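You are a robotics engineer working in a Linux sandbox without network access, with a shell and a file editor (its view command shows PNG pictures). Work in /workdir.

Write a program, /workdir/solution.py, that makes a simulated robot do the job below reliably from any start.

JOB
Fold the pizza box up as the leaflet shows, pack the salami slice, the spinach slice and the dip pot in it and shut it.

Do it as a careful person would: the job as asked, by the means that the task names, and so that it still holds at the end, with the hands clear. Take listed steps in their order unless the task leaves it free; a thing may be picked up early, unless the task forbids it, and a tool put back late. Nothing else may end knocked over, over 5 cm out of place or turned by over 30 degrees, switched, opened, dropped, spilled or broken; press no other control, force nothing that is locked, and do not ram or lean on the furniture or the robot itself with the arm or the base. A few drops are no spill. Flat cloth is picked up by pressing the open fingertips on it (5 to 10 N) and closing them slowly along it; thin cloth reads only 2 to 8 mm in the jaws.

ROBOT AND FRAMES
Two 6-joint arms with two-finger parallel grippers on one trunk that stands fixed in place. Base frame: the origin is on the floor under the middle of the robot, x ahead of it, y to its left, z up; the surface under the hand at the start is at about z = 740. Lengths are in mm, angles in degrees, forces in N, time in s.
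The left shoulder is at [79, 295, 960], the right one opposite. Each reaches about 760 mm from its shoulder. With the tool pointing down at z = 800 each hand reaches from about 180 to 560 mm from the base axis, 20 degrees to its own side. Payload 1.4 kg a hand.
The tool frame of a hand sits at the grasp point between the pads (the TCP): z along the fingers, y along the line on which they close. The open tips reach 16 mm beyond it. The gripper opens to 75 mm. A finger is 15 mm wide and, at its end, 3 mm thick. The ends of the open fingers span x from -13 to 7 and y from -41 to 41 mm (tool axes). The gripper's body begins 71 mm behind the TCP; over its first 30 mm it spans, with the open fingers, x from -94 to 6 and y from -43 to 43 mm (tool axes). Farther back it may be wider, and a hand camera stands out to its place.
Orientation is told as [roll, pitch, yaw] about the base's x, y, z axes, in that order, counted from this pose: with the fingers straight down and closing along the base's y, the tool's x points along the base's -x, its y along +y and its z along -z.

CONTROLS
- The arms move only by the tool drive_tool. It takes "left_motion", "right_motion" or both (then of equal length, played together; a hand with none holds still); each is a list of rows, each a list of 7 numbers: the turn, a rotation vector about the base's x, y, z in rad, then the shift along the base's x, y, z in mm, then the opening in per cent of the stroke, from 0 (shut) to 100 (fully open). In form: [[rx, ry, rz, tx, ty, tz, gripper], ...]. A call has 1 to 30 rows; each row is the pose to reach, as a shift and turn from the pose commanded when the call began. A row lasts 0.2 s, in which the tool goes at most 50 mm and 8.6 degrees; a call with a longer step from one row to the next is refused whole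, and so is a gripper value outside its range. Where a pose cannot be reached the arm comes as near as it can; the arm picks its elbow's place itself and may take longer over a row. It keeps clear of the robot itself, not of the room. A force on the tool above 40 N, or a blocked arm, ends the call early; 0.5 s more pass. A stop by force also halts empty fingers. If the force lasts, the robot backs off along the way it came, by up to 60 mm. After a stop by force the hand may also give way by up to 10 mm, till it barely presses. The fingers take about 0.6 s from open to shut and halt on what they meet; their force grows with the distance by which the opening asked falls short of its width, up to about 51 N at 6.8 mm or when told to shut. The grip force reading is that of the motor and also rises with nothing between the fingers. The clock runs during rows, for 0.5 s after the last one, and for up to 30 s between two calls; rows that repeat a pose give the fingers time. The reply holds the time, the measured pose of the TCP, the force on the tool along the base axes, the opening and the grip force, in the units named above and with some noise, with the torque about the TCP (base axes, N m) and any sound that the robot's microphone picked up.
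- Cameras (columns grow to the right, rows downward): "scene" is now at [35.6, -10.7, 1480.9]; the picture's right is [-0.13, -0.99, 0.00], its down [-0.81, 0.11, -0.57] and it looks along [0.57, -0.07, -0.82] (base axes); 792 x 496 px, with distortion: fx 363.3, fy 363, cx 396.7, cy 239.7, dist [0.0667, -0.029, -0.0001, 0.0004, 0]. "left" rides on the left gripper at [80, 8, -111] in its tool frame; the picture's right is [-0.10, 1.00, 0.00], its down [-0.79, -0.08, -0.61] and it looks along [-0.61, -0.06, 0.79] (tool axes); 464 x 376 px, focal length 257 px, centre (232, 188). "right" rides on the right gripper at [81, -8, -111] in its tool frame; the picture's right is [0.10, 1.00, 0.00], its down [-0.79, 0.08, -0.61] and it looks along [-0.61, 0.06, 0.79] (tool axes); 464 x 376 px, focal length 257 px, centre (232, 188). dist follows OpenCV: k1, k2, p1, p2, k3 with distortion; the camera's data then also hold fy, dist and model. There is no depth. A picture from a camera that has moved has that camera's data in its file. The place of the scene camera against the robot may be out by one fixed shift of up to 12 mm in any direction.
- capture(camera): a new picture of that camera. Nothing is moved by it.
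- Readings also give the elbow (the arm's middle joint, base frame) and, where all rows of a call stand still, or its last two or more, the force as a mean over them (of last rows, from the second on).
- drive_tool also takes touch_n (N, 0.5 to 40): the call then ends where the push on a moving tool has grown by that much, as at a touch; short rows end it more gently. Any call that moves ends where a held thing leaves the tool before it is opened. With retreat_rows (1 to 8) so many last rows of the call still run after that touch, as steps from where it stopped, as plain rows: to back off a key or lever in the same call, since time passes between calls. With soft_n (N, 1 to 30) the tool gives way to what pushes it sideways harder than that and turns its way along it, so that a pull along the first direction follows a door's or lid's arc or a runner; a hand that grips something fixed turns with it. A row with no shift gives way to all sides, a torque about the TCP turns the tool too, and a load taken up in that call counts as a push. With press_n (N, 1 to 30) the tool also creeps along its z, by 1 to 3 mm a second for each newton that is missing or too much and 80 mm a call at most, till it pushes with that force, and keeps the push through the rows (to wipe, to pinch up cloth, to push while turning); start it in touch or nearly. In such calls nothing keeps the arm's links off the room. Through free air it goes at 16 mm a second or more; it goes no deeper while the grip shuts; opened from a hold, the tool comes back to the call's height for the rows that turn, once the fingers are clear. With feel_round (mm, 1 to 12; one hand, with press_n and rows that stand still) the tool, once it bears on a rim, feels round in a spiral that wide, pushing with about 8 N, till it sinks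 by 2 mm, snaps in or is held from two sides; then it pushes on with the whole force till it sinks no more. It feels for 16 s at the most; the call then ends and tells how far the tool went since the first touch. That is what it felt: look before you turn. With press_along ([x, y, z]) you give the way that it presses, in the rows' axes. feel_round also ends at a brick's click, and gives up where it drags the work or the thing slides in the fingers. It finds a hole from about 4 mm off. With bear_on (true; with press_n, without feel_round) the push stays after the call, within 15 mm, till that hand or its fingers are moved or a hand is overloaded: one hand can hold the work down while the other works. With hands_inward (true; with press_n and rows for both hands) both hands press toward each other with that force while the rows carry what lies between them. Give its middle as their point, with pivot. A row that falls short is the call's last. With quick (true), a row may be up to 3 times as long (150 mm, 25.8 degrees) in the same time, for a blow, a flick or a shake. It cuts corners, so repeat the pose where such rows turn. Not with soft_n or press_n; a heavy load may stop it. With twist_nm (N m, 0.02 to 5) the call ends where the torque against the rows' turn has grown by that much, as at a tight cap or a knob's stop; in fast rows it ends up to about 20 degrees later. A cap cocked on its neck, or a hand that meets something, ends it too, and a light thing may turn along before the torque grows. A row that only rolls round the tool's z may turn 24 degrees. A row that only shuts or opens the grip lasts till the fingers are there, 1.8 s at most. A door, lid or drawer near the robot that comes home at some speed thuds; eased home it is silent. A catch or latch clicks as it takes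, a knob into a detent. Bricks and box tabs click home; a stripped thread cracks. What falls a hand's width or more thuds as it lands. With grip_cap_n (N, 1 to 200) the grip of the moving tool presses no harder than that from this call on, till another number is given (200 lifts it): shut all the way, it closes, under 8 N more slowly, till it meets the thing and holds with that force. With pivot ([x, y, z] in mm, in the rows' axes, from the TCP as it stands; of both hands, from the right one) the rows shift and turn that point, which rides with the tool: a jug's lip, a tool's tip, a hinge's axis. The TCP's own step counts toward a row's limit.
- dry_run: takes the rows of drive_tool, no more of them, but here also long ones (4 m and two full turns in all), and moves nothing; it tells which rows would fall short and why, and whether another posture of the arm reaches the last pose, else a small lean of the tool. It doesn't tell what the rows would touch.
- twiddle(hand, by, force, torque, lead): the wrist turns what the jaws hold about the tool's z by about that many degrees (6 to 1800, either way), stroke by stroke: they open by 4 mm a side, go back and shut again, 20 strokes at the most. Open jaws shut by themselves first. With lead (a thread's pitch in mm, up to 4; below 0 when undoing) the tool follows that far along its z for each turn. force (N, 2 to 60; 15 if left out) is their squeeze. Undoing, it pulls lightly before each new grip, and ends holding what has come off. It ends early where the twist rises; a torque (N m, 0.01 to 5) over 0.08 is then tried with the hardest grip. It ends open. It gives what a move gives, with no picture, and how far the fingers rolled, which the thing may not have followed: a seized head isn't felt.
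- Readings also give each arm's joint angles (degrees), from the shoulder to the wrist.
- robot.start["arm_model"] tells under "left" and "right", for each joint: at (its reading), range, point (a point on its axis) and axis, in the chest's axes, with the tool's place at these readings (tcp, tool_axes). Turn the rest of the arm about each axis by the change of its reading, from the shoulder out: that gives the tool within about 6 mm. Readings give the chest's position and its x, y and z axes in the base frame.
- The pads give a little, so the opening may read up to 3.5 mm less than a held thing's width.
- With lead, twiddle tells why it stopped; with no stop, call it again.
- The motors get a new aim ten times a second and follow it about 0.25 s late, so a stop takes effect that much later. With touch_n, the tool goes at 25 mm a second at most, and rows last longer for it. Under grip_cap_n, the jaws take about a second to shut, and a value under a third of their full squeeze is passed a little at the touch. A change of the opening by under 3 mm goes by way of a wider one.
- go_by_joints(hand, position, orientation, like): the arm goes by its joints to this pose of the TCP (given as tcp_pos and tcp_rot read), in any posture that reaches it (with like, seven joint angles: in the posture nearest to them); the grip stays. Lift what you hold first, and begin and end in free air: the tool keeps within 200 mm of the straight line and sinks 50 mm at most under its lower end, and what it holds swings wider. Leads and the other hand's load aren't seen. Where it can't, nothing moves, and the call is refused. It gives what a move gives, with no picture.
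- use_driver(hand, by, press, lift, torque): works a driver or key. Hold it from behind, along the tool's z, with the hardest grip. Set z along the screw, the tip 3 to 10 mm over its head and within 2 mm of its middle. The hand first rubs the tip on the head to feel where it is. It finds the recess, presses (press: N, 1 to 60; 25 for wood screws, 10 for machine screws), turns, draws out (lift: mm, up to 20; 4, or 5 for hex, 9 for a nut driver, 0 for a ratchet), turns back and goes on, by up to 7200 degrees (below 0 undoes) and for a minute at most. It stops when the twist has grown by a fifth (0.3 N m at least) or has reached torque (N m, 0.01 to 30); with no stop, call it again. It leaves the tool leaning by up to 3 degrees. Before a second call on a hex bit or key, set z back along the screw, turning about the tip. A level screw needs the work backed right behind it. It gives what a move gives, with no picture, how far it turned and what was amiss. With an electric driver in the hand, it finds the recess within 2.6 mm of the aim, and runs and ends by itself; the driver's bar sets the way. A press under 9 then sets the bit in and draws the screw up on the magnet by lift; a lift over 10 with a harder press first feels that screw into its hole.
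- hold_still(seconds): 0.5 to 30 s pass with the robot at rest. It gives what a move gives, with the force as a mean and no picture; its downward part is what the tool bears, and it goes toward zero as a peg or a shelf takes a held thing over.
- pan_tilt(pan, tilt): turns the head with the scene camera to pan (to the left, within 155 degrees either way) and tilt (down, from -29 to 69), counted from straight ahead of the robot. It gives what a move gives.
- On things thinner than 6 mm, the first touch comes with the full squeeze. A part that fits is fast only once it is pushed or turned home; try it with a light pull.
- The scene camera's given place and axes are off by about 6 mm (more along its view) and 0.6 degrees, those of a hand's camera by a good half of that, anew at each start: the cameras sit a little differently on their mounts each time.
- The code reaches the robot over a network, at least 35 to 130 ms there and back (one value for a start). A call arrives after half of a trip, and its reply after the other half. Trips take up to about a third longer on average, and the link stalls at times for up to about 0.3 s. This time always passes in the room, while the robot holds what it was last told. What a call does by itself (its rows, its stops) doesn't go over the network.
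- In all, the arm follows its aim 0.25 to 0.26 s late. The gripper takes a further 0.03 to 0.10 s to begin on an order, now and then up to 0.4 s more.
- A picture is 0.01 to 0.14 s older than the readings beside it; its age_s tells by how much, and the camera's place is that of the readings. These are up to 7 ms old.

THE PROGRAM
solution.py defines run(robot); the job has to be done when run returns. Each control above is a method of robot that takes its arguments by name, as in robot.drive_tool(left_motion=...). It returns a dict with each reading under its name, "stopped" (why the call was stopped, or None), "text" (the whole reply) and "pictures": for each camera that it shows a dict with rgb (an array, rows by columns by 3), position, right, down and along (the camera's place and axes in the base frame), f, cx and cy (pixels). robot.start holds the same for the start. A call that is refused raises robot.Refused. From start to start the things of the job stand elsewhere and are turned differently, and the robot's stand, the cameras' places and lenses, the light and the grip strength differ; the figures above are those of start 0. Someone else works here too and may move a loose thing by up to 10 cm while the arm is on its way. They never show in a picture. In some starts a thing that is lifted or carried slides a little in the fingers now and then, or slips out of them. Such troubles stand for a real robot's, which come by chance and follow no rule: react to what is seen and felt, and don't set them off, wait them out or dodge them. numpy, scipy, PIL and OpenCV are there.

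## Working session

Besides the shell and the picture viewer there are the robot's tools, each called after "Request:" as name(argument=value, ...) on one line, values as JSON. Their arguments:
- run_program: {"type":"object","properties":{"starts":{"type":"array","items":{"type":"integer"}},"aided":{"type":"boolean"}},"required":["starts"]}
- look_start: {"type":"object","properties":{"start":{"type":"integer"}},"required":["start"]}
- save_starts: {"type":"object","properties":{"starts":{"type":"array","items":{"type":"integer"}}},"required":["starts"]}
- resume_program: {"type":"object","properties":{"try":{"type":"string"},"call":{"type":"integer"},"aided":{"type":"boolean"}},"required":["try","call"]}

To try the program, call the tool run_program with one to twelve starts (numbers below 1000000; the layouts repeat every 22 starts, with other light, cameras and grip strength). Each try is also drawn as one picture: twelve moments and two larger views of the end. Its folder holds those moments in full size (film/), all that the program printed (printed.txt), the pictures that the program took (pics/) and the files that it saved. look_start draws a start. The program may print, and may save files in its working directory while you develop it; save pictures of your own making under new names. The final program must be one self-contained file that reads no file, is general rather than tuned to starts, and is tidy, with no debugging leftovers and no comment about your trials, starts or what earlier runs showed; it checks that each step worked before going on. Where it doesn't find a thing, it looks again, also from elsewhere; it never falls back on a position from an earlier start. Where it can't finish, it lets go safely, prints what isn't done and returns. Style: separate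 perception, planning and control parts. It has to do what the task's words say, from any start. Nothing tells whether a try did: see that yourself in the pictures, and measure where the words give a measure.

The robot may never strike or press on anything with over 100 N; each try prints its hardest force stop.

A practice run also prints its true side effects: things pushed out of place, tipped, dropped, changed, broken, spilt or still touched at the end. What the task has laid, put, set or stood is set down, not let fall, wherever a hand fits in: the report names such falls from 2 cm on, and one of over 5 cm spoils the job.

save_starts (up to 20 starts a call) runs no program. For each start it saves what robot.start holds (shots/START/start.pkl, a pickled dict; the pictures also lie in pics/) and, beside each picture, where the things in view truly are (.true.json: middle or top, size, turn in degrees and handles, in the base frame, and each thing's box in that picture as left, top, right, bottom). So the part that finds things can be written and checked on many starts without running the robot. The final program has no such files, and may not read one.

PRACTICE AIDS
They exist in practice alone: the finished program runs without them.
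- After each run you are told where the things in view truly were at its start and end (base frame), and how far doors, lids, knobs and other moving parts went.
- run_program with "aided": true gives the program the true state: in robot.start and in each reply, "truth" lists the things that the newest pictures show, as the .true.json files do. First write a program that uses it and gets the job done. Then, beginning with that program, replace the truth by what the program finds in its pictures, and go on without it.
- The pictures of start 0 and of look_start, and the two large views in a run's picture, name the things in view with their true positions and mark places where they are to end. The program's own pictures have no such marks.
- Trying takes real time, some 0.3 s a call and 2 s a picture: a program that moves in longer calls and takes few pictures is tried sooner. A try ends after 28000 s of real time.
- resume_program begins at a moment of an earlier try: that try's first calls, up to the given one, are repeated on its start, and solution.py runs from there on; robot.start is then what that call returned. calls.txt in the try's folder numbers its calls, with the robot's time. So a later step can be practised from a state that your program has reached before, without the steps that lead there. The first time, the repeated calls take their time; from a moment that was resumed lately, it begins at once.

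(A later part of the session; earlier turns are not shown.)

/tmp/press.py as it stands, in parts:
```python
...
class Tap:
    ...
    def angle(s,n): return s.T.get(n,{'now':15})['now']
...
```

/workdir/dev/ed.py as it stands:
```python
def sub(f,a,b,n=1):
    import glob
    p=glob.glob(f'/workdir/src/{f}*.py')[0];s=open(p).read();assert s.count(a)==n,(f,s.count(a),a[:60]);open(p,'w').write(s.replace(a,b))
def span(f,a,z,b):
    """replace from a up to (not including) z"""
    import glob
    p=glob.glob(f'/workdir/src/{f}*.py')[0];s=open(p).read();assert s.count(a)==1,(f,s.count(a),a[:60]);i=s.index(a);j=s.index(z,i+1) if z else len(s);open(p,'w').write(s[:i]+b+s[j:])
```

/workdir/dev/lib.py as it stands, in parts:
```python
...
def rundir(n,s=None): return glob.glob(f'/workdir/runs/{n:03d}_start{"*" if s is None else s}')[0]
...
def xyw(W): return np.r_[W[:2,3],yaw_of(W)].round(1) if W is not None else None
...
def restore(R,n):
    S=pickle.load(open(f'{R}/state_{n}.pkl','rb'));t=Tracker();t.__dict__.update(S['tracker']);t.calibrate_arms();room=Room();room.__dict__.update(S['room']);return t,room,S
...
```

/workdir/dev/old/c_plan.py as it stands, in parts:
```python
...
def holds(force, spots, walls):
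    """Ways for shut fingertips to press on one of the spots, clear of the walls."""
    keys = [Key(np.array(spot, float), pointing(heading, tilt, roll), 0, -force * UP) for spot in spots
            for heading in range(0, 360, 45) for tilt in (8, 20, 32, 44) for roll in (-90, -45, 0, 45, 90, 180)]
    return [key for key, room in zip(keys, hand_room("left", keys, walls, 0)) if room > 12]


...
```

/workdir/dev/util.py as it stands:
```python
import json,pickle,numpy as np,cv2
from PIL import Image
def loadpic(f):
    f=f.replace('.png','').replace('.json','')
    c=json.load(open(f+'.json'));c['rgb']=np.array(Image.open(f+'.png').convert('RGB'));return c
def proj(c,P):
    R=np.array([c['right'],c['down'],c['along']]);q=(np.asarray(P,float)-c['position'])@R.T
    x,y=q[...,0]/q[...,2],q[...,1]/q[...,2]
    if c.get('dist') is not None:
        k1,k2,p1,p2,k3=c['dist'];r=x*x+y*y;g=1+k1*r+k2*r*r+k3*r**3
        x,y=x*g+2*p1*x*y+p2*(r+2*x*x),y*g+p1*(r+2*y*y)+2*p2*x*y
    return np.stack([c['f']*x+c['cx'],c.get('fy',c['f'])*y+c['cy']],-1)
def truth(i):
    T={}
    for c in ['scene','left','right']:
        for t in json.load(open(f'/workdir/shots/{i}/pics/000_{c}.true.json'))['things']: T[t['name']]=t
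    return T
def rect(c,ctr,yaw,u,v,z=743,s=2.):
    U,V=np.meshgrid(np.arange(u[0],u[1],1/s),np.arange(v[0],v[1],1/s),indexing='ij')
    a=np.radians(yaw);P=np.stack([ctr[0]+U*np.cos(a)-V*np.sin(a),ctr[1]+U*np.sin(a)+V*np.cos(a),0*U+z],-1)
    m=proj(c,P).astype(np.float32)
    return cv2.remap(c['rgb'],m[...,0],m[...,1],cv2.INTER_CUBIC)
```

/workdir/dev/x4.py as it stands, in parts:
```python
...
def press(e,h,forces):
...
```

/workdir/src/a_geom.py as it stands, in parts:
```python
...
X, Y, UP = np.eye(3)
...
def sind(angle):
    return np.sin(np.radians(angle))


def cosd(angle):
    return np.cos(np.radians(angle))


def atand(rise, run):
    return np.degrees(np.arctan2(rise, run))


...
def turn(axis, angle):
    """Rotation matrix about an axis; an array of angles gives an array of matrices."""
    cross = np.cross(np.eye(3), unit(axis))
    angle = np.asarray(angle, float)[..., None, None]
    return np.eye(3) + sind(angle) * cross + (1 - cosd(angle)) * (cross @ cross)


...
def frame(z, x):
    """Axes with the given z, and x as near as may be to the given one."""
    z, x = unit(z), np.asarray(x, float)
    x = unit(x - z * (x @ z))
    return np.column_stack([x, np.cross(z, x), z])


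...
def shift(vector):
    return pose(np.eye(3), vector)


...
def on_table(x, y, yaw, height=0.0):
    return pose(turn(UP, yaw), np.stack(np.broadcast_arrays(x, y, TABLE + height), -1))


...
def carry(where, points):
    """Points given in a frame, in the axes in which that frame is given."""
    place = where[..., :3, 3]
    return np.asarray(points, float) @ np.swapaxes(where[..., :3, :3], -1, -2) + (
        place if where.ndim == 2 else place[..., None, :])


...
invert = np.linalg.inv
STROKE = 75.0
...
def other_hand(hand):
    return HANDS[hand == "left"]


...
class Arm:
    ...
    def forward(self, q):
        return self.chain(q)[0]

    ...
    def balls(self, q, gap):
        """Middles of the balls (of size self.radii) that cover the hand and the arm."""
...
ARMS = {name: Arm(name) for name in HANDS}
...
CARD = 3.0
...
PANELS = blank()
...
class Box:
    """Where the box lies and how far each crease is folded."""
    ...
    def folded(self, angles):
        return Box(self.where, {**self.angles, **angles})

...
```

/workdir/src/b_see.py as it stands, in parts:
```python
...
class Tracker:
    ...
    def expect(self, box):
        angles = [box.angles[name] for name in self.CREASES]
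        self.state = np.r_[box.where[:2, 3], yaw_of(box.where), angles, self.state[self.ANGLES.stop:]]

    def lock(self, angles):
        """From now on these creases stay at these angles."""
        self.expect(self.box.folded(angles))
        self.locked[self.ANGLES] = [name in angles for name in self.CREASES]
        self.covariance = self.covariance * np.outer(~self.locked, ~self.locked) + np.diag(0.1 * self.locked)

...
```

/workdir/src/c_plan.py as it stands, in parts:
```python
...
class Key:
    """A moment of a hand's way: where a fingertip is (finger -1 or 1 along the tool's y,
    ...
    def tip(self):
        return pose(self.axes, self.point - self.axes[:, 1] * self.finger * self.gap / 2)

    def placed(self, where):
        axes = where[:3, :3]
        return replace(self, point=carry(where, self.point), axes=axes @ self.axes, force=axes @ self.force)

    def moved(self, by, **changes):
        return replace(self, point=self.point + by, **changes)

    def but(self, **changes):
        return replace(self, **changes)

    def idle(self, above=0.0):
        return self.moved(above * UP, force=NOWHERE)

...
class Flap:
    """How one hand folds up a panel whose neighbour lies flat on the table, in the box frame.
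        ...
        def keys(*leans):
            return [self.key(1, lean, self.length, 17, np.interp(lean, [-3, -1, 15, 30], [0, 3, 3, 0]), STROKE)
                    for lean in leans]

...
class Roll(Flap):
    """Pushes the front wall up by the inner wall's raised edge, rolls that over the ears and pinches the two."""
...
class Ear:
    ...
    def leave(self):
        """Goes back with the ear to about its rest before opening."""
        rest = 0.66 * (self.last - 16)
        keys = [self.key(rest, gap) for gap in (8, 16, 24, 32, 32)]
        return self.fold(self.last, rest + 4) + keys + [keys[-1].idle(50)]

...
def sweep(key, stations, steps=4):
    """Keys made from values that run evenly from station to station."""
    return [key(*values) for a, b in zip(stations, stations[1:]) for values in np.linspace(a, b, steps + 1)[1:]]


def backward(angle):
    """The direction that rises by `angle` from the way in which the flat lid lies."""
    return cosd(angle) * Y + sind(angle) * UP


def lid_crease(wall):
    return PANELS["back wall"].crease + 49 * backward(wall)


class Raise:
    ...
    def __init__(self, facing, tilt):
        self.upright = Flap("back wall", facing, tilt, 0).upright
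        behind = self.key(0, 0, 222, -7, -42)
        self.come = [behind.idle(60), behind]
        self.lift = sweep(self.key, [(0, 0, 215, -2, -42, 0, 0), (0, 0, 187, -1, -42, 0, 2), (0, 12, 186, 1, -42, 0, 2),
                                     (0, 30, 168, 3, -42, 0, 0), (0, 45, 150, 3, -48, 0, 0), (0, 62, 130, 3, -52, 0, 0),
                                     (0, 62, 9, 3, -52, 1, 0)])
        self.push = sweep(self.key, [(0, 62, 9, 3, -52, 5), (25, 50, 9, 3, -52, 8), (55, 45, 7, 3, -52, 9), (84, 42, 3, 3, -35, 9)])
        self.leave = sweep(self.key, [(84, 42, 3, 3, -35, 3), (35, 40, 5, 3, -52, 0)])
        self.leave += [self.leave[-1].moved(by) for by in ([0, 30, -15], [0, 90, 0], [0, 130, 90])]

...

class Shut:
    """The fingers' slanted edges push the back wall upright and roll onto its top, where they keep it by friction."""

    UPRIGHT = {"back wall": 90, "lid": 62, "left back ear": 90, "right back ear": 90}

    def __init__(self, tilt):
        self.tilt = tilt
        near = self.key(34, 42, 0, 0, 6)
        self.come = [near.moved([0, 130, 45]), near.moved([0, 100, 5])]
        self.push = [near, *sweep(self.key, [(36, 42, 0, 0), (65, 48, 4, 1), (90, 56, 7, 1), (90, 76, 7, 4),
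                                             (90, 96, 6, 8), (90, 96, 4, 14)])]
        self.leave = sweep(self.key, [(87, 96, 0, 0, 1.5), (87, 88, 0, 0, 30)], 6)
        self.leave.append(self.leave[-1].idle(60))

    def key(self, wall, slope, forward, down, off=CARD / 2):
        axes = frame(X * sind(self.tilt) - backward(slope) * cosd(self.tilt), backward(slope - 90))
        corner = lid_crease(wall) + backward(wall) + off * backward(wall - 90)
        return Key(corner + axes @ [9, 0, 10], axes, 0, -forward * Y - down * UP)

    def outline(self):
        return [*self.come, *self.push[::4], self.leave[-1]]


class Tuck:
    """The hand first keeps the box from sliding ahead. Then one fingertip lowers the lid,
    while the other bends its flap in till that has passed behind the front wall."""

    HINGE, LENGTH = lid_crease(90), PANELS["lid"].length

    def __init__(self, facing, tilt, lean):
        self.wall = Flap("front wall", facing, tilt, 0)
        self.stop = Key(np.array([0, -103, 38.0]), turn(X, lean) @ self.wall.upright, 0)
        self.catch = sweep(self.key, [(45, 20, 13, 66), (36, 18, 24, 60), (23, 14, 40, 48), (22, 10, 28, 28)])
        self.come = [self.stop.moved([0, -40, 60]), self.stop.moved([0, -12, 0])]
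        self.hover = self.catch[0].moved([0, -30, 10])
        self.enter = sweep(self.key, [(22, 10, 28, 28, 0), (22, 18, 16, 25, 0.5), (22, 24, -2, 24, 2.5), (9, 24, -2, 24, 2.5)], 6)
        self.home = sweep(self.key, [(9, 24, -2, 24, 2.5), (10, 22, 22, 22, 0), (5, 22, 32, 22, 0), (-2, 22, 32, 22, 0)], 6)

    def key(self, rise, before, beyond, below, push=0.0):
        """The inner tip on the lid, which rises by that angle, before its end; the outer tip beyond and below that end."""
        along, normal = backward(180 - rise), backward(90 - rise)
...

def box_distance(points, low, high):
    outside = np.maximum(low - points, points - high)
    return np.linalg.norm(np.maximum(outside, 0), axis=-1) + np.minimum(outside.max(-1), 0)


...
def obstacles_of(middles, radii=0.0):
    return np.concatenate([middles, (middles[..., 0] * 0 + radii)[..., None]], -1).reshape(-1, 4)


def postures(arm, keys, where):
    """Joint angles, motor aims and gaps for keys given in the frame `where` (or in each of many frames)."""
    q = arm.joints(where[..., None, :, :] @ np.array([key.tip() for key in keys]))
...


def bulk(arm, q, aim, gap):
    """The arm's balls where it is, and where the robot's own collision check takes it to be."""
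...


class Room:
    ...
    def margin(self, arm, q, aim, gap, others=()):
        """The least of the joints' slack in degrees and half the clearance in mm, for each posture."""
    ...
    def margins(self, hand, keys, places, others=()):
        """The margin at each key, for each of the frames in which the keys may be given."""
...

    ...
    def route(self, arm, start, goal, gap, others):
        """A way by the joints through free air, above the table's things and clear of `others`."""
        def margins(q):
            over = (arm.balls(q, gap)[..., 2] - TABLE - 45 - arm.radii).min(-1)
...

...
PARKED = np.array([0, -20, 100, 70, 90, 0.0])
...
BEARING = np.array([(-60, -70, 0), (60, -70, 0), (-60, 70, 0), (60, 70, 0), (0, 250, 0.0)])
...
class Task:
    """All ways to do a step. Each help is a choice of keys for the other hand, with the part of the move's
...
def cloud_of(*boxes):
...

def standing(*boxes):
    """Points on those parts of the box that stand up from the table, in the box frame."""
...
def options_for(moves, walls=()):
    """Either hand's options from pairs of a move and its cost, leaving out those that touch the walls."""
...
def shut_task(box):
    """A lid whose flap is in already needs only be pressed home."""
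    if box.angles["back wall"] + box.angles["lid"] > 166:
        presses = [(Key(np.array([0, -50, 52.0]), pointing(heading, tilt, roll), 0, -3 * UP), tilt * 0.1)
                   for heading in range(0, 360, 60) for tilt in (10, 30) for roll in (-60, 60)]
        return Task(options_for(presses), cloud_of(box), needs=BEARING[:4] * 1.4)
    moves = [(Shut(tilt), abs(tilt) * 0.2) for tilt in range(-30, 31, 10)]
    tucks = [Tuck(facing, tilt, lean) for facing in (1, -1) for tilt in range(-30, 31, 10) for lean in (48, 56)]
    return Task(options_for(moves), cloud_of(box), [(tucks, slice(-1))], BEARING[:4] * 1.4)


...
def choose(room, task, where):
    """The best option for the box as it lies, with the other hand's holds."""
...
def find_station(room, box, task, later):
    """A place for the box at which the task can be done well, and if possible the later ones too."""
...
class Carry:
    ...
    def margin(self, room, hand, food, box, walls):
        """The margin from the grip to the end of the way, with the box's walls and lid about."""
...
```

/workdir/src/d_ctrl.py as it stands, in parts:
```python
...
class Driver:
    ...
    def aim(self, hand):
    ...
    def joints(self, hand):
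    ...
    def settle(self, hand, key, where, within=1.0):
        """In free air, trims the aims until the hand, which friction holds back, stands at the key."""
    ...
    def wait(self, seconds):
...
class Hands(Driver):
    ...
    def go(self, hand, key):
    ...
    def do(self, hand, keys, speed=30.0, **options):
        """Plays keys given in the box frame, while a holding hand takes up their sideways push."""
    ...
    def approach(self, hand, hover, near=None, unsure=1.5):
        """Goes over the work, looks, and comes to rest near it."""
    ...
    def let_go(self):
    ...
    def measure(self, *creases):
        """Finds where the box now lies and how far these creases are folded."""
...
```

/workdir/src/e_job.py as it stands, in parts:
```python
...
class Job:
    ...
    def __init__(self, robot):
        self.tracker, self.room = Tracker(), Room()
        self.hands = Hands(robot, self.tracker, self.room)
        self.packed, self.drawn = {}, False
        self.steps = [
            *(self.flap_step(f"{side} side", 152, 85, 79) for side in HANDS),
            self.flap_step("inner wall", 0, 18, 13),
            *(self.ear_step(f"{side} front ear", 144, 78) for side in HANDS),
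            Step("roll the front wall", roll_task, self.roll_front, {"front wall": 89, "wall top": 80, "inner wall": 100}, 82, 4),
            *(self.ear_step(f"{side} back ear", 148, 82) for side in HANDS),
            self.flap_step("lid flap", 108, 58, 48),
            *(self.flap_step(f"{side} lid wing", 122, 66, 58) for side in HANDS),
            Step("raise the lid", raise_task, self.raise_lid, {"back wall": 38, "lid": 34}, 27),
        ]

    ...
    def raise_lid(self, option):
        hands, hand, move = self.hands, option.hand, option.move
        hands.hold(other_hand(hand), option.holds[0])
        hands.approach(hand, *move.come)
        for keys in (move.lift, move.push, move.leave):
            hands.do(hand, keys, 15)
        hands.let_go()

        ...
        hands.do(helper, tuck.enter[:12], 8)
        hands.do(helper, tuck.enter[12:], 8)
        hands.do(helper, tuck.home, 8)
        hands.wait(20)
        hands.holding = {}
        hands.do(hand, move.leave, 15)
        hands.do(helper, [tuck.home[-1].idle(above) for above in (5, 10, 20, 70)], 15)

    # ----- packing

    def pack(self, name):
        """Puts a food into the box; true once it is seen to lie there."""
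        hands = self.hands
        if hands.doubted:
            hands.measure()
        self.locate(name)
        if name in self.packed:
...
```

```bash
cd /workdir; grep -n "lid wing\", \|\"lid flap\", 1" runs/07[1-9]_start2/solution.py | cut -c1-200; for r in 72 73 74 75; do dev/lg $r | grep -i "^M.*lw\|^==.*wing\|^M.*lf \|^M.*bw" | cut -c1-150 | sed 's/[lr][0-9]*\/[0-9]*~[0-9]* //g'; done
```

```text
runs/071_start2/solution.py:1596:            self.flap_step("lid flap", 108, 58, 48),
runs/071_start2/solution.py:1597:            *(self.flap_step(f"{side} lid wing", 160, 88, 83) for side in HANDS),
runs/072_start2/solution.py:1636:            self.flap_step("lid flap", 108, 58, 48),
runs/072_start2/solution.py:1637:            *(self.flap_step(f"{side} lid wing", 160, 88, 83) for side in HANDS),
runs/073_start2/solution.py:1652:            self.flap_step("lid flap", 108, 58, 48),
runs/073_start2/solution.py:1653:            *(self.flap_step(f"{side} lid wing", 160, 88, 83) for side in HANDS),
runs/074_start2/solution.py:1669:            self.flap_step("lid flap", 108, 58, 48),
runs/074_start2/solution.py:1670:            *(self.flap_step(f"{side} lid wing", 160, 88, 83) for side in HANDS),
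runs/075_start2/solution.py:1681:            self.flap_step("lid flap", 108, 58, 48),
runs/075_start2/solution.py:1682:            *(self.flap_step(f"{side} lid wing", 160, 88, 83) for side in HANDS),
runs/076_start2/solution.py:1681:            self.flap_step("lid flap", 108, 58, 48),
runs/076_start2/solution.py:1682:            *(self.flap_step(f"{side} lid wing", 160, 88, 83) for side in HANDS),
runs/077_start2/solution.py:1681:            self.flap_step("lid flap", 108, 58, 48),
runs/077_start2/solution.py:1682:            *(self.flap_step(f"{side} lid wing", 160, 88, 83) for side in HANDS),
runs/078_start2/solution.py:1703:            self.flap_step("lid flap", 108, 58, 48),
runs/078_start2/solution.py:1704:            *(self.flap_step(f"{side} lid wing", 160, 88, 83) for side in HANDS),
runs/079_start2/solution.py:1763:            self.flap_step("lid flap", 108, 58, 48),
runs/079_start2/solution.py:1764:            *(self.flap_step(f"{side} lid wing", 160, 88, 83) for side in HANDS),
M 530 err -1,3,0.1 iw 88(100) lf 15(12) rfe 82(90)
M 548 err -1,3,0.0 iw 88(100) lf 21(20) rfe 82(90)
M 566 err -1,3,-0.0 iw 88(100) lf 28(29) rfe 82(90)
M 580 err -0,2,-0.1 iw 88(100) lf 55(56) rfe 82(90)
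== 580 fold the left lid wing clock 1323
M 598 err -1,2,0.4 wt 85(79) iw 88(100) rfe 82(90) llw 6(4)
== 598 fold the left lid wing clock 1354
M 616 err -2,2,0.3 wt 85(79) iw 88(100) rfe 82(90) llw 11(10)
== 616 fold the left lid wing clock 1384
M 634 err -1,2,-0.4 iw 88(100) rfe 82(90) llw 23(22)
== 634 fold the left lid wing clock 1414
M 652 err -1,2,-0.0 wt 85(79) iw 88(100) rfe 82(90) llw 30(30)
== 652 fold the left lid wing clock 1443
M 682 err -0,2,-0.3 wt 86(79) iw 88(100) rfe 82(90) llw 41(41)
== 682 fold the left lid wing clock 1514
M 712 err -0,2,0.1 wt 86(79) iw 88(100) rfe 82(90) llw 93(92)
== 712 fold the right lid wing clock 1591
M 730 err 1,4,-0.0 wt 86(79) iw 88(100) rfe 82(90) rlw 16(16)
== 730 fold the right lid wing clock 1623
M 747 err 1,4,-0.1 wt 86(79) iw 88(100) rfe 82(90) rlw 28(27)
== 747 fold the right lid wing clock 1654
M 760 err 1,4,0.1 wt 86(79) iw 88(100) rfe 82(90) rlw 37(37)
== 760 fold the right lid wing clock 1684
M 775 err 1,3,0.1 wt 86(79) iw 88(100) rfe 82(90) rlw 90(90)
M 809 err 1,-0,0.2 wt 86(79) iw 88(100) bw 16(16) l 20(20) rfe 82(90)
M 829 err 0,0,0.3 wt 86(79) iw 88(100) bw 32(33) l 23(21) rfe 82(90)
M 806 err -1,1,0.5 wt 86(79) iw 88(100) bw 1(-0) l 3(4) rfe 82(90)
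M 839 err -1,2,0.4 wt 85(79) iw 88(100) bw 32(34) l 27(24) rfe 82(90)
```

```bash
cd /workdir/dev; cat > /tmp/t.py <<'E'
from lib import *
t,room,S=restore(rundir(83),847)
box=Box(on_table(390,0,29),{**t.box.angles,'back wall':29,'lid':21})
print({k:round(v) for k,v in box.angles.items()})
o=choose(room,shut_task(box),box.where);print(o.hand,o.move.tilt,o.margin)
arm=ARMS[o.hand];goal=arm.joints(box.where@o.move.come[0].tip());ob=obstacles_of(carry(box.where,standing(box)),4)
way=room.route(arm,PARKED,goal,0,ob)
for q in way:
    b=arm.balls(q,0);d=cdist(b,ob[:,:3]).min(1)-arm.radii
    print(q.round(),(invert(box.where)@arm.forward(q))[:3,3].round(),d.min().round(),d.argmin(),room.margin(arm,q[None],arm.aim(q[None]),0,ob).round(1))
E
./py /tmp/t.py
```

```text
{'floor': 0, 'front wall': 89, 'wall top': 79, 'inner wall': 100, 'back wall': 29, 'lid': 21, 'lid flap': 55, 'right side': 88, 'right front ear': 90, 'right back ear': 85, 'right lid wing': 67, 'right tab': 0, 'left side': 89, 'left front ear': 90, 'left back ear': 88, 'left lid wing': 64, 'left tab': 0}
left -20 6.635681008044692
[  0. -22.  98.  73.  90.   0.] [ 52. 312. 345.] 155.0 0 [11.4]
[  0. -25.  97.  77.  90.   0.] [ 38. 320. 356.] 169.0 0 [9.7]
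[  0. -27.  95.  80.  90.   0.] [ 23. 328. 367.] 182.0 0 [6.3]
[ -1. -25.  98.  78.  86.  -6.] [ 31. 321. 346.] 161.0 0 [8.6]
[ -2. -22. 101.  75.  83. -13.] [ 37. 315. 325.] 139.0 0 [10.8]
[ -3. -20. 104.  73.  79. -19.] [ 43. 309. 304.] 118.0 0 [12.1]
[ -4. -17. 107.  71.  76. -26.] [ 47. 304. 282.] 98.0 0 [12.7]
[ -5. -15. 111.  69.  72. -32.] [ 49. 300. 260.] 78.0 0 [13.3]
[ -6. -12. 114.  66.  69. -39.] [ 50. 296. 239.] 60.0 0 [14.]
[ -7. -10. 117.  64.  65. -45.] [ 49. 292. 218.] 46.0 0 [14.5]
[ -8.  -7. 120.  62.  62. -51.] [ 46. 289. 197.] 38.0 0 [12.2]
[ -9.  -5. 123.  60.  58. -58.] [ 42. 286. 177.] 31.0 1 [9.3]
[-10.  -2. 126.  57.  55. -64.] [ 37. 282. 158.] 23.0 0 [5.5]
[-11.   0. 129.  55.  51. -71.] [ 30. 279. 141.] 20.0 3 [4.1]
[-12.   3. 132.  53.  48. -77.] [ 22. 276. 125.] 12.0 13 [0.6]
[-13.   5. 135.  51.  44. -84.] [ 12. 273. 111.] 4.0 13 [-4.4]
[-14.   8. 138.  48.  41. -90.] [  2. 269.  98.] 4.0 13 [-3.3]
[-14.  11. 141.  42.  41. -90.] [  0. 269.  77.] 2.0 13 [-4.6]
[-14.  15. 143.  36.  41. -90.] [ -3. 270.  57.] -2.0 13 [-5.8]
```

```bash
cd /workdir/dev; cat > /tmp/e.py <<'E'
from ed import *
span('c','class Shut:','def box_distance','''class Shut:
    """The fingers' slanted edges push the back wall upright and roll onto its top, where they keep it by friction."""

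    UPRIGHT = {"back wall": 90, "lid": 55, "left back ear": 90, "right back ear": 90}

    def __init__(self, tilt, slide, overhang):
        self.tilt, self.slide = tilt, slide
        near = self.key(34, 42, 0, 0, 6)
        self.hover = near.moved([0, overhang + 45, 25])
        self.push = [near.moved([0, overhang + 20, 5]), near]
        self.push += sweep(self.key, [(36, 42, 0, 0), (65, 48, 4, 1), (90, 56, 7, 1), (90, 76, 7, 4), (90, 90, 6, 8), (90, 90, 3.5, 12)])
        self.leave = sweep(self.key, [(87, 90, 0, 0, 1.5), (87, 84, 0, 0, 30)], 6)
        self.leave.append(self.leave[-1].idle(60))

    def key(self, wall, slope, forward, down, off=CARD / 2):
        axes = frame(X * sind(self.tilt) - backward(slope) * cosd(self.tilt), backward(slope - 90))
        corner = lid_crease(wall) + backward(wall) + off * backward(wall - 90) + self.slide * X
        return Key(corner + axes @ [9, 0, 10], axes, 0, -forward * Y - down * UP)

    def outline(self):
        return [self.hover, self.leave[-1], *self.push[1::4]]


class Tuck:
    """The hand first keeps the box from sliding ahead. Then, wide open, it lowers the lid with one fingertip,
    while the other finger bends the flap in by its edge and leads it behind the front wall like a shoehorn."""

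    HINGE, LENGTH = lid_crease(90), PANELS["lid"].length

    def __init__(self, facing, tilt, slide):
        self.wall, self.slide = Flap("front wall", facing, tilt, 0), slide
        self.stop = Key(np.array([0, -103, 38.0]), turn(X, 46) @ self.wall.upright, 0)
        self.come = [self.stop.moved([0, -40, 60]), self.stop.moved([0, -12, 0])]
        self.lower = sweep(self.key, [(50, 18, 24), (35, 20, 24), (21, 22, 24)])
        self.hover = self.lower[0].moved([0, -30, 10])
        self.bend = sweep(self.key, [(21, 22, 24, 0), (21, 46, 24, 0), (20, 80, 24, 2.5)])
        self.enter = sweep(self.key, [(20, 80, 24, 2.5, 0), (11, 80, 25, 2.5, 1), (8.5, 80, 18, 2.5, 1), (7.5, 73, 8, 1, 1),
                                      (6, 62, 0, 0, 1), (0, 55, -6, 0, 4)], 5)

    def key(self, rise, before, lean, push=0.0, down=0.0):
        """The inner tip on the lid, which rises by that angle, that far before its end."""
        point = self.HINGE + (self.LENGTH - before) * backward(180 - rise) + CARD / 2 * UP + self.slide * X
        return Key(point, turn(X, lean) @ self.wall.upright, STROKE, push * Y - down * UP, self.wall.inner)

    def outline(self):
        return [self.stop, self.hover, self.lower[0], self.bend[-1], self.enter[4], self.enter[14], self.enter[-1]]


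''')
sub('c','''    moves = [(Shut(tilt), abs(tilt) * 0.2) for tilt in range(-30, 31, 10)]
    tucks = [Tuck(facing, tilt, lean) for facing in (1, -1) for tilt in range(-30, 31, 10) for lean in (48, 56)]
    return Task(options_for(moves), cloud_of(box), [(tucks, slice(-1))], BEARING[:4] * 1.4)''','''    overhang = np.interp(box.angles["back wall"] + box.angles["lid"], [45, 60, 90], [125, 72, 0])
    moves = [(Shut(tilt, 0, overhang), abs(tilt) * 0.2) for tilt in range(-30, 31, 10)]
    tucks = [Tuck(facing, tilt, slide) for facing in (1, -1) for tilt in range(-30, 31, 10) for slide in (-55, -40, 40, 55)]
    return Task(options_for(moves), cloud_of(box), [(tucks, slice(-1, None))], BEARING[:4] * 1.4)''')
sub('c','(0, 62, 130, 3, -52, 0, 0),\n','(0, 65, 130, 3, -52, 0, 0),\n                                     (0, 86, 120, 3, -52, 1, 0), (0, 62, 110, 3, -52, 0, 0),\n')
sub('e','lid wing", 122, 66, 58)','lid wing", 160, 88, 83)')
span('e','        hands.approach(hand, *move.come)\n        hands.do(hand, move.push, 15)','    # ----- packing','''        hands.go(hand, move.hover)
        hands.do(hand, move.push, 15)
        hands.holding = {hand: move.push[-1].placed(self.box.where)}
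        hands.do(helper, [tuck.stop.moved(-30 * Y), tuck.come[0]], 15)
        self.tracker.expect(Box(self.box.where @ shift(-8 * Y), self.box.angles).folded(Shut.UPRIGHT))
        hands.measure("lid")
        hands.go(helper, tuck.hover)
        hands.do(helper, tuck.lower, 15)
        hands.do(helper, tuck.bend, 15)
        hands.settle(helper, tuck.bend[-1], self.box.where, 1.5)
        for k in range(0, 25, 5):
            hands.do(helper, tuck.enter[k:k + 5], 8)
        hands.wait(20)
        hands.holding = {}
        hands.do(hand, move.leave, 15)
        hands.do(helper, [tuck.enter[-1].idle(above) for above in (0, 5, 20, 70)], 15)

''')
E
./py /tmp/e.py; cat > /tmp/t.py <<'E'
from lib import *
t,room,S=restore(rundir(83),847)
box=Box(on_table(390,0,29),{**t.box.angles,'back wall':33,'lid':24})
task=shut_task(box)
o=choose(room,task,box.where);print(o.hand,o.move.tilt,o.margin)
m,p=find_station(room,box,task,[]);print(m,xyw(p))
o=choose(room,task,p);k=o.holds[0];print(o.hand,o.move.tilt,o.margin,k.slide,k.wall.upright)
arm=ARMS[o.hand];sw=obstacles_of(bulk(arm,*postures(arm,o.keys[-1:],p)),arm.radii)
print(room.margins(o.hand,o.keys,p),room.margins(other_hand(o.hand),k.outline(),p,sw),room.margins(other_hand(o.hand),k.outline(),p))
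E
./py /tmp/t.py
```

```text
left -20 6.491834501867892
7.680159467174597 [410.   0.  10.]
left 20 7.680159467174597 55 [[-0.98  0.    0.17]
 [ 0.    1.   -0.  ]
 [-0.17  0.   -0.98]]
[16.29 16.36 11.57 16.35 16.37 16.64 17.09 17.09] [20.13 19.37 11.29  7.68 13.28 11.25 10.  ] [20.13 19.37 19.37 19.8  19.99 20.1  20.6 ]
```

```bash
cd /workdir/dev; cat > /tmp/e.py <<'E'
from ed import *
sub('c','def __init__(self, tilt, slide, overhang):\n        self.tilt, self.slide = tilt, slide','def __init__(self, tilt, overhang):\n        self.tilt = tilt')
sub('c','backward(wall - 90) + self.slide * X','backward(wall - 90)')
sub('c','Shut(tilt, 0, overhang)','Shut(tilt, overhang)')
E
./py /tmp/e.py; cat > lock.py <<'E'
def extra(t,job):
    job.tracker.lock(Roll.LATCHED)
E
./mk from=75_2/839 x=lock max=985
```

```text
(no output)
```

Request:
resume_program(try="075_start2", call=839, aided=true)

```text
start 2: the program ran to its end; ended at 2333 s after 159 calls; force stops 0; side effects: pizza box flap is still touched; picture: runs/085_start2/film.png
truly, at the start (base frame, mm): pizza box middle [393.0, 113.0, 741.0], turned 47.0 degrees; salami slice middle [577.0, -106.0, 760.0], turned -117.0 degrees; pizza box inside top [391.0, 114.0, 743.0], turned 47.0 degrees; spinach slice middle [655.0, -151.0, 760.0], turned -123.0 degrees; dip pot middle [734.0, -191.0, 762.0], turned -110.0 degrees; pizza box left front ear middle [402.0, -56.0, 741.0], turned to -0.0 degrees (shut 90.0, open 0.0); pizza box left back ear middle [225.0, 111.0, 741.0], turned to 0.0 degrees (shut 90.0, open 0.0); pizza box left side middle [313.0, 28.0, 741.0], turned to 0.0 degrees (shut 90.0, open 0.0); pizza box back wall middle [304.0, 196.0, 741.0], turned to -0.0 degrees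 (shut 90.0, open 0.0); pizza box left lid wing middle [144.0, 200.0, 741.0], turned to 0.0 degrees (shut 90.0, open 0.0); pizza box inner wall middle [521.0, -8.0, 741.0], turned to 0.0 degrees (shut 90.0, open 0.0); pizza box wall top middle [501.0, 10.0, 741.0], turned to -0.0 degrees (shut 90.0, open 0.0); pizza box front wall middle [481.0, 30.0, 741.0], turned to -0.0 degrees (shut 90.0, open 0.0); pizza box lid middle [220.0, 275.0, 741.0], turned to 0.0 degrees (shut 90.0, open 0.0); pizza box right back ear middle [384.0, 280.0, 741.0], turned to 0.0 degrees (shut 90.0, open 0.0); pizza box right side middle [472.0, 197.0, 741.0], turned to 0.0 degrees (shut 90.0, open 0.0)
truly, at the end (base frame, mm): pizza box middle [373.0, 40.0, 741.0], turned 7.0 degrees; salami slice middle [577.0, -106.0, 760.0], turned -117.0 degrees; pizza box inside top [373.0, 42.0, 743.0], turned 7.0 degrees; spinach slice middle [655.0, -151.0, 760.0], turned -123.0 degrees; dip pot middle [734.0, -191.0, 762.0], turned -110.0 degrees; pizza box lid flap middle [375.0, 24.0, 933.0], turned to 56.2 degrees (shut 90.0, open 0.0); pizza box lid middle [366.0, 99.0, 861.0], turned to 57.7 degrees (shut 90.0, open 0.0); pizza box wall top middle [384.0, -53.0, 791.0], turned to 75.9 degrees (shut 90.0, open 0.0); pizza box inner wall middle [384.0, -49.0, 768.0], turned to 103.0 degrees (shut 90.0, open 0.0); pizza box right side middle [465.0, 51.0, 766.0], turned to 88.7 degrees (shut 90.0, open 0.0); pizza box left lid wing middle [282.0, 71.0, 852.0], turned to 90.2 degrees (shut 90.0, open 0.0); pizza box front wall middle [385.0, -56.0, 766.0], turned to 89.6 degrees (shut 90.0, open 0.0); pizza box left side middle [282.0, 29.0, 766.0], turned to 88.6 degrees (shut 90.0, open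 0.0); pizza box back wall middle [361.0, 145.0, 765.0], turned to 69.2 degrees (shut 90.0, open 0.0); pizza box left back ear middle [298.0, 126.0, 767.0], turned to 87.8 degrees (shut 90.0, open 0.0); dark wooden board middle [652.0, -149.0, 745.0], turned -120.0 degrees
truly, parts that move: pizza box left front ear turns from 90 (shut) to 0 (open) degrees: -0 at the start, -0 to 89.6 on the way, 89.6 at the end; pizza box left back ear turns from 90 (shut) to 0 (open) degrees: 0 at the start, 0 to 90.3 on the way, 87.8 at the end; pizza box left side turns from 90 (shut) to 0 (open) degrees: 0 at the start, 0 to 88.9 on the way, 88.6 at the end; pizza box back wall turns from 90 (shut) to 0 (open) degrees: -0 at the start, -0 to 90.5 on the way, 69.2 at the end; pizza box left lid wing turns from 90 (shut) to 0 (open) degrees: 0 at the start, 0 to 91.8 on the way, 90.2 at the end; pizza box inner wall turns from 90 (shut) to 0 (open) degrees: 0 at the start, 0 to 103 on the way, 103 at the end; pizza box wall top turns from 90 (shut) to 0 (open) degrees: -0 at the start, -0 to 78.8 on the way, 75.9 at the end; pizza box front wall turns from 90 (shut) to 0 (open) degrees: -0 at the start, -0 to 90.5 on the way, 89.6 at the end
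```

```bash
cd /workdir/dev; ./lg | grep -v "^[0-9]* [lr] g[0-9/]* F[-0-9,]* @[-0-9,]*$" | cut -c1-200
```

```text
/workdir/runs/085_start2
0 pb=330,57,9 lf=56 l=24 rlw=90 llw=92 bw=34 rbe=84 lbe=88 rs=89 ls=89 wt=79
== 839 pack3 clock 1879
A left 6.7 cost 4.0 0s
840 l g74/0 F-1,0,-1 @5,238,334 lfe=90 iw=100 fw=90 rfe=90
R 842 r27/57~0 err -1,2,0.4
850 l g0/39 F-1,8,11 @1,109,44 r g0/37 F1,-3,0 @5,-97,36 pb=329,52,11 lbe=90 bw=90 l=56 rbe=90
851 l g0/39 F0,5,12 @1,109,43 r g0/37 F2,-2,2 @4,-98,36
852 l g0/39 F0,3,11 @1,109,43 r g0/38 F2,0,-2 @2,-138,91 wt=78
853 r g75/0 F3,-1,3 @60,-122,288 pb=330,50,11
856 r g75/0 F0,0,1 @-134,12,213 pb=330,49,11
M 857 r149/155~0 r103/141~0 err -1,1,0.2 l 56(56)
858 r g75/0 F0,0,0 @60,-81,157 pb=330,48,11 iw=101
859 l g0/39 F-1,3,11 @2,110,43 r g75/0 F0,0,1 @60,-83,89 pb=330,47,11 l=70
860 l g0/39 F1,7,11 @1,118,42 r g75/0 F0,-10,5 @59,-53,80 pb=332,49,12/6 lbe=89 bw=86 llw=91 l=82 rbe=89 lf=60
861 r g75/0 F3,-11,7 @59,-51,82 pb=333,52,13/7 l=81 lf=62
862 r g75/0 F-2,-12,5 @58,-52,82 pb=333,52,14/7
865 l g0/40 F1,7,14 @2,117,42 r g75/0 F2,-11,11 @59,-53,76 pb=333,52,14/5 l=82 lf=61
866 l g0/40 F2,7,11 @1,118,42 r g75/1 F0,-12,10 @58,-50,84 pb=333,54,14/8
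867 l g0/39 F4,7,11 @1,123,41 r g75/1 F-5,-10,11 @58,-43,99 pb=332,56,14/15
868 l g0/39 F2,8,10 @0,124,39 r g75/1 F3,-5,14 @58,-41,105 pb=332,58,14/19 l=83 rlw=89 lf=60
869 l g0/39 F3,10,10 @1,124,39 r g75/2 F4,-8,20 @57,-41,105 pb=332,60,15/23 bw=87 l=86 lf=59
870 pb=330,58,15/23 lf=60
871 l g0/39 F1,0,-1 @6,120,102 pb=327,62,14/24
872 r g75/0 F-6,-2,1 @58,-31,131 pb=328,43,13/31 l=84 lf=61
874 r g75/0 F2,1,1 @17,-55,204 pb=325,51,7 lbe=88 l=53 rbe=86 lf=56
876 r g75/0 F1,1,0 @-105,-55,168 bw=52
M 879 r182/237~2 r165/306~1 r182/243~1 r162/308~0 r183/240~2 r163/306~1 r83/121~0 err 0,-1,-0.1 bw 53(52) l 51(53)
== 879 pack3 clock 1999
ST 7.7 350,80,10.0
SL right [ 92.14271573 -40.          31.49311448] 9 350,80,10.0
R 881 r83/169~0 err 0,-1,-0.1
887 r g2/51 F0,0,0 @93,-39,32 pb=327,50,7 bw=51
888 r g24/0 F-3,-2,-1 @89,-39,101 pb=358,79,9 l=52
M 893 r115/154~0 l67/106~0 err -0,2,0.5
A left 7.2 cost 4.0 7s
R 896 r20/20~0 err -0,2,0.5
904 l g0/37 F3,2,10 @-4,110,43 r g0/37 F0,-4,1 @2,-97,38 pb=360,74,10 lbe=90 bw=90 l=57 rbe=90
905 l g0/37 F2,2,10 @-4,110,43 r g0/37 F1,1,-1 @-1,-135,92
906 r g75/0 F0,0,1 @-33,-59,250 pb=360,73,10
908 r g75/0 F2,0,1 @-135,9,214 pb=360,72,10
M 909 r89/93~0 r148/190~2 err -0,1,0.2 l 57(57)
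910 r g75/0 F-1,0,0 @61,-79,157 pb=360,71,10
911 l g0/37 F1,3,11 @-3,110,42 r g75/0 F0,0,1 @59,-85,85 pb=360,70,10 l=72
912 l g0/36 F3,3,11 @-2,119,42 r g75/0 F-2,-9,5 @60,-53,79 pb=364,74,13/9 lbe=89 bw=87 llw=90 l=85 rbe=89 lf=65
913 r g75/0 F-3,-11,6 @60,-50,81 pb=364,74,13/10 l=84 lf=66
914 r g75/0 F2,-10,5 @60,-50,82 pb=364,75,13/10
916 r g75/0 F2,-10,5 @60,-50,82 pb=365,75,13/10
917 l g0/37 F1,7,13 @-3,118,42 r g75/0 F0,-9,10 @59,-53,75 pb=366,76,14/8 l=85
918 l g0/37 F2,8,12 @-4,120,41 r g75/1 F1,-11,10 @59,-49,84 pb=366,78,14/11 lf=65
919 l g0/37 F2,6,10 @-2,123,40 r g75/1 F-2,-9,11 @60,-44,99 pb=365,81,15/18
920 l g0/37 F4,8,11 @-3,124,39 r g75/1 F-2,-7,11 @59,-42,105 pb=365,82,15/21 lf=64
921 l g0/36 F3,9,13 @-5,124,38 r g75/2 F-1,-10,18 @58,-40,106 pb=366,82,15/22 lf=63
922 pb=366,81,16/22 iw=102 lf=64
923 l g0/37 F-1,1,-3 @4,122,101 pb=363,85,14/23
924 r g75/1 F-5,-3,1 @60,-31,130 pb=359,67,13/30 wt=77 l=84 lf=65
925 l g0/37 F-1,1,-1 @-6,238,338 pb=359,65,13/27 bw=86 l=82
926 r g75/0 F1,1,0 @11,-48,201 pb=359,66,12 lbe=88 l=53 rbe=86 lf=56
928 r g75/0 F0,0,1 @-131,34,172 bw=52
M 929 r181/231~1 r206/226~2 err -0,1,-0.4 bw 51(52) l 55(53)
== 929 pack3 clock 2132
A left 8.3 cost 4.0 0s
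R 931 r21/22~0 err -0,1,-0.4
939 l g0/37 F-1,4,11 @-4,109,44 r g0/35 F-1,-4,0 @3,-97,36 pb=360,59,11 lbe=90 bw=90 l=57 rbe=90
940 l g0/37 F-2,6,11 @-4,109,43 r g0/35 F2,1,-2 @5,-136,92
941 r g75/0 F-3,0,-2 @20,-109,296 pb=361,57,11
944 r g75/0 F1,-1,0 @-134,13,214 pb=361,56,11
M 945 r76/83~0 r148/189~2 err -0,1,0.5 l 57(57)
946 r g75/0 F-1,-1,0 @61,-78,156 pb=361,55,11
947 l g0/37 F-1,3,10 @-4,110,43 r g75/0 F1,0,0 @61,-85,86 l=72
948 l g0/37 F2,8,8 @-3,119,42 r g75/0 F-6,-11,6 @61,-53,80 pb=363,58,13/11 lbe=89 bw=87 l=85 rbe=89 lf=62
949 r g75/0 F3,-12,9 @60,-50,80 pb=365,60,15/10 lf=63
950 r g75/0 F6,-9,6 @61,-51,81 pb=365,61,15/11
953 l g0/37 F1,6,13 @-2,118,42 r g75/1 F2,-10,9 @62,-53,74 pb=365,61,15/8
954 l g0/37 F2,9,9 @-2,120,41 r g75/1 F-2,-11,9 @61,-49,84 pb=365,63,16/13
955 l g0/37 F4,6,9 @-3,123,40 r g75/0 F-2,-8,11 @60,-44,99 pb=365,66,16/19 lf=62
956 l g0/36 F2,8,12 @-3,125,39 r g75/1 F-4,-9,12 @60,-42,105 pb=365,67,16/22 l=86 lf=61
957 l g0/37 F4,11,10 @-5,124,38 r g75/2 F0,-9,19 @60,-41,105 pb=365,68,16/23 lf=60
958 pb=365,67,17/23
959 l g0/37 F1,0,-2 @3,119,102 pb=362,71,15/24 lf=61
960 r g75/1 F-1,-1,4 @62,-36,140 pb=360,54,14 bw=80 l=60 lf=62
962 r g75/0 F1,0,0 @17,-43,204 pb=357,45,10 lbe=88 l=53 rbe=86 lf=56
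964 r g75/0 F1,0,0 @-131,31,169 bw=52
M 965 r185/238~0 r208/228~2 err 0,0,0.3 bw 50(52) l 55(53)
== 965 pack3 clock 2235
A left 10.2 cost 4.0 0s
R 967 r23/24~0 err 0,0,0.3
975 l g0/37 F0,2,12 @-1,109,44 r g0/35 F-1,-3,-1 @4,-98,36 pb=358,38,11 lbe=90 bw=90 l=57 rbe=90
976 l g0/37 F0,3,12 @-1,109,44 r g0/35 F1,0,-2 @3,-136,93 wt=76
977 r g75/0 F5,1,3 @0,-86,285 pb=359,36,11
980 r g75/0 F1,1,0 @8,-88,232 pb=359,35,11
M 981 r141/204~0 r84/98~0 err 0,2,0.5 l 57(57)
982 r g75/0 F-1,-1,-1 @62,-79,156 pb=359,34,11
983 l g0/37 F1,2,9 @-2,109,43 r g75/0 F-4,0,1 @61,-84,87 pb=360,34,11 l=71
984 l g0/37 F0,6,11 @-2,116,43 r g75/0 F-3,-8,5 @60,-54,80 pb=361,36,12/6 lbe=89 bw=86 l=81 rbe=89 lf=61
985 r g75/0 F-6,-12,5 @60,-51,82 pb=362,38,13/7 lf=63
986 r g75/0 F-1,-10,4 @59,-52,82 pb=362,38,14/7
989 l g0/36 F0,7,14 @0,115,43 r g75/0 F1,-11,8 @60,-54,76 pb=362,39,14/5 lf=62
990 l g0/37 F1,8,10 @-1,118,42 r g75/0 F-2,-13,10 @60,-49,84 pb=362,40,14/8
991 l g0/36 F-1,9,12 @-2,122,41 r g75/0 F-3,-9,11 @60,-43,99 pb=362,42,14/15
992 l g0/37 F2,7,10 @0,123,40 r g75/1 F-3,-9,12 @60,-42,106 pb=361,44,15/18 l=82 lf=61
993 l g0/36 F4,10,9 @-2,124,39 r g75/3 F1,-9,18 @60,-40,105 pb=361,46,15/22 bw=87 iw=103 l=85 lf=60
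994 pb=360,45,15/23 l=86
995 l g0/36 F1,0,0 @6,124,101 pb=357,48,14/24 lf=61
996 r g75/0 F-9,-3,0 @67,-33,130 pb=363,51,13/29 bw=88 l=85 right hand out of reach, approached as far as the arm can: row 7 (row 7: joint 4 at its end (1 is at the shoulder); short by 7.0 mm and 0.0 
PRINT Trying to shut the lid: a move ended early: out of reach.
997 l g0/37 F1,-1,1 @-16,253,334 pb=370,50,13/30 l=84
998 r g75/0 F4,1,2 @53,-46,190 pb=373,40,7 bw=69 l=58 rbe=88 lf=56 right hand out of reach, approached as far as the arm can: row 4 (row 4: joint 4 at its end (1 is at the shoulder); short by 13.0 mm 
TROUBLE a move ended early: out of reach
== 998 pack3 clock 2333
```

```bash
cd /workdir/dev; cat > /tmp/e.py <<'E'
from ed import *
span('c','class Shut:','def box_distance','''class Shut:
    """The fingers' slanted edges push the back wall upright and roll onto its top, where they keep it by friction.
    Once the lid is low its wings keep the wall up, and the hand goes on to press the lid home."""

    UPRIGHT = {"back wall": 90, "lid": 57, "left back ear": 90, "right back ear": 90}

    def __init__(self, tilt, overhang):
        self.tilt = tilt
        near = self.key(34, 42, 0, 0, 6)
        self.hover = near.moved([0, overhang + 45, 25])
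        self.push = [near.moved([0, overhang + 20, 5]), near]
        self.push += sweep(self.key, [(36, 42, 0, 0), (65, 48, 4, 1), (90, 56, 7, 1), (90, 76, 7, 4), (90, 90, 6, 8), (90, 90, 3.5, 12)])
        off = self.key(86, 80, 0, 0, 3)
        self.press = off.but(point=np.array([0, 8, 52.0]), force=-6 * UP)
        self.cross = [*sweep(self.key, [(90, 90, 3.5, 12), (86, 90, 0, 0)]), off.idle(8), off.idle(45), self.press.idle(42),
                      *(self.press.idle(above) for above in (28, 20, 14, 8, 0)), self.press]

    def key(self, wall, slope, forward, down, off=CARD / 2):
        axes = frame(X * sind(self.tilt) - backward(slope) * cosd(self.tilt), backward(slope - 90))
        corner = lid_crease(wall) + backward(wall) + off * backward(wall - 90)
        return Key(corner + axes @ [9, 0, 10], axes, 0, -forward * Y - down * UP)

    def outline(self):
        return [self.hover, *self.push[1::4], self.press, self.press.idle(60)]


class Tuck:
    """The hand first keeps the box from sliding ahead. Then the back of a finger bends the lid's flap in
    by its edge, takes that edge down behind the front wall by friction, and stays there as a shoehorn."""

    HINGE, BENT, LOW = lid_crease(90), 173.0, -2.0

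    def __init__(self, facing, tilt, slide):
        self.wall, self.slide = Flap("front wall", facing, tilt, 0), slide
        self.stop = Key(np.array([0, -103, 38.0]), turn(X, 46) @ self.wall.upright, 0)
        self.come = [self.stop.moved([0, -40, 60]), self.stop.moved([0, -12, 0])]
        self.horn = self.key(self.BENT, self.LOW, 24)
        self.leave = [self.horn.moved(-by * self.horn.axes[:, 2]) for by in (0, 45, 90)]

    def key(self, distance, rise, lean, push=0.0):
        """The finger's back at the flap's edge, which lies that far from the lid's hinge and rises by that angle."""
        axes, outward = turn(X, lean) @ self.wall.upright, backward(180 - rise)
        edge = self.HINGE + distance * outward + self.slide * X
        return Key(edge + 15 * axes[:, 2] - 7 * backward(lean), axes, 36, -push * outward, self.wall.inner)

    def bend(self, lid, flap):
        """From before the edge of the flap, with the two creases at these angles, down into the box."""
        _, back, up = PANELS["lid"].length * backward(90 + lid) + PANELS["lid flap"].length * backward(90 + lid + flap)
        distance, rise = np.hypot(back, up), atand(up, -back)
        return [self.key(distance + 30, rise, 8),
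                *sweep(self.key, [(distance + 16, rise, 8, 0), (distance, rise, 8, 0), (self.BENT + 4, rise, 10, 2),
                                  (self.BENT, self.LOW, 24, 2.5)], 8)]

    def outline(self):
        return [self.stop, *self.bend(57, 57)[::8], self.leave[-1]]


''')
sub('c','[(tucks, slice(-1, None))]','[(tucks, slice(-3, -2))]')
sub('c','for slide in (-55, -40, 40, 55)]','for slide in (-48, 48)]')
span('e','        hands.measure("lid")\n','    # ----- packing','''        hands.measure("lid", "lid flap")
        hover, near, *bend = tuck.bend(self.box.angles["lid"], self.box.angles["lid flap"])
        hands.go(helper, hover)
        hands.do(helper, [near], 15)
        hands.settle(helper, near, self.box.where, 1.5)
        for k in range(0, 24, 4):
            hands.do(helper, bend[k:k + 4], 12)
        hands.holding = {helper: tuck.horn.placed(self.box.where)}
        hands.do(hand, move.cross[:7], 15)
        hands.do(hand, move.cross[7:], 15)
        hands.holding = {hand: move.press.placed(self.box.where)}
        hands.do(helper, tuck.leave, 6)
        hands.wait(25)
        hands.let_go()

''')
E
./py /tmp/e.py; cat > /tmp/t.py <<'E'
from lib import *
t,room,S=restore(rundir(83),847)
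for W in (on_table(390,0,29),on_table(330,57,9)):
  box=Box(W,{**t.box.angles,'back wall':33,'lid':24})
  task=shut_task(box);p=W
  o=choose(room,task,p);k=o.holds[0];print(o.hand,o.move.tilt,o.margin,k.slide,k.wall.upright[:,0])
  arm=ARMS[o.hand]
  for part in (slice(-3,-2),slice(-2,None)):
    sw=obstacles_of(bulk(arm,*postures(arm,o.keys[part],p)),arm.radii)
    print(room.margins(o.hand,o.keys,p),room.margins(other_hand(o.hand),k.outline(),p,sw))
E
./py /tmp/t.py; ./mk from=75_2/839 x=nopack max=870
```

```text
left -10 12.524804324526144 -48 [-0.94  0.   -0.34]
[15.3  12.52 16.3  16.36 16.73 17.27 17.27 17.91 17.68] [20.61 17.28 17.18 15.16 18.66 17.53]
[15.3  12.52 16.3  16.36 16.73 17.27 17.27 17.91 17.68] [ 20.61  10.74  -0.78 -12.28  -1.74  17.53]
left 20 7.349777934141713 48 [-1.  0.  0.]
[12.26  7.35 10.5  16.07 16.19 16.47 16.47 16.98 16.64] [19.1  18.75 18.94 18.31 19.63 18.79]
[12.26  7.35 10.5  16.07 16.19 16.47 16.47 16.98 16.64] [19.1  18.75 10.41 -1.22 18.32 18.79]
```

```bash
cd /workdir/dev; cat > /tmp/e.py <<'E'
from ed import *
sub('c','[(tucks, slice(-3, -2))]','[(tucks, slice(-3, None))]')
sub('c','return [self.stop, *self.bend(57, 57)[::8], self.leave[-1]]','return [self.stop, self.bend(57, 57)[0], self.horn, self.leave[-1]]')
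E
./py /tmp/e.py; ./mk from=75_2/839 x=nopack max=870
```

```text
(no output)
```

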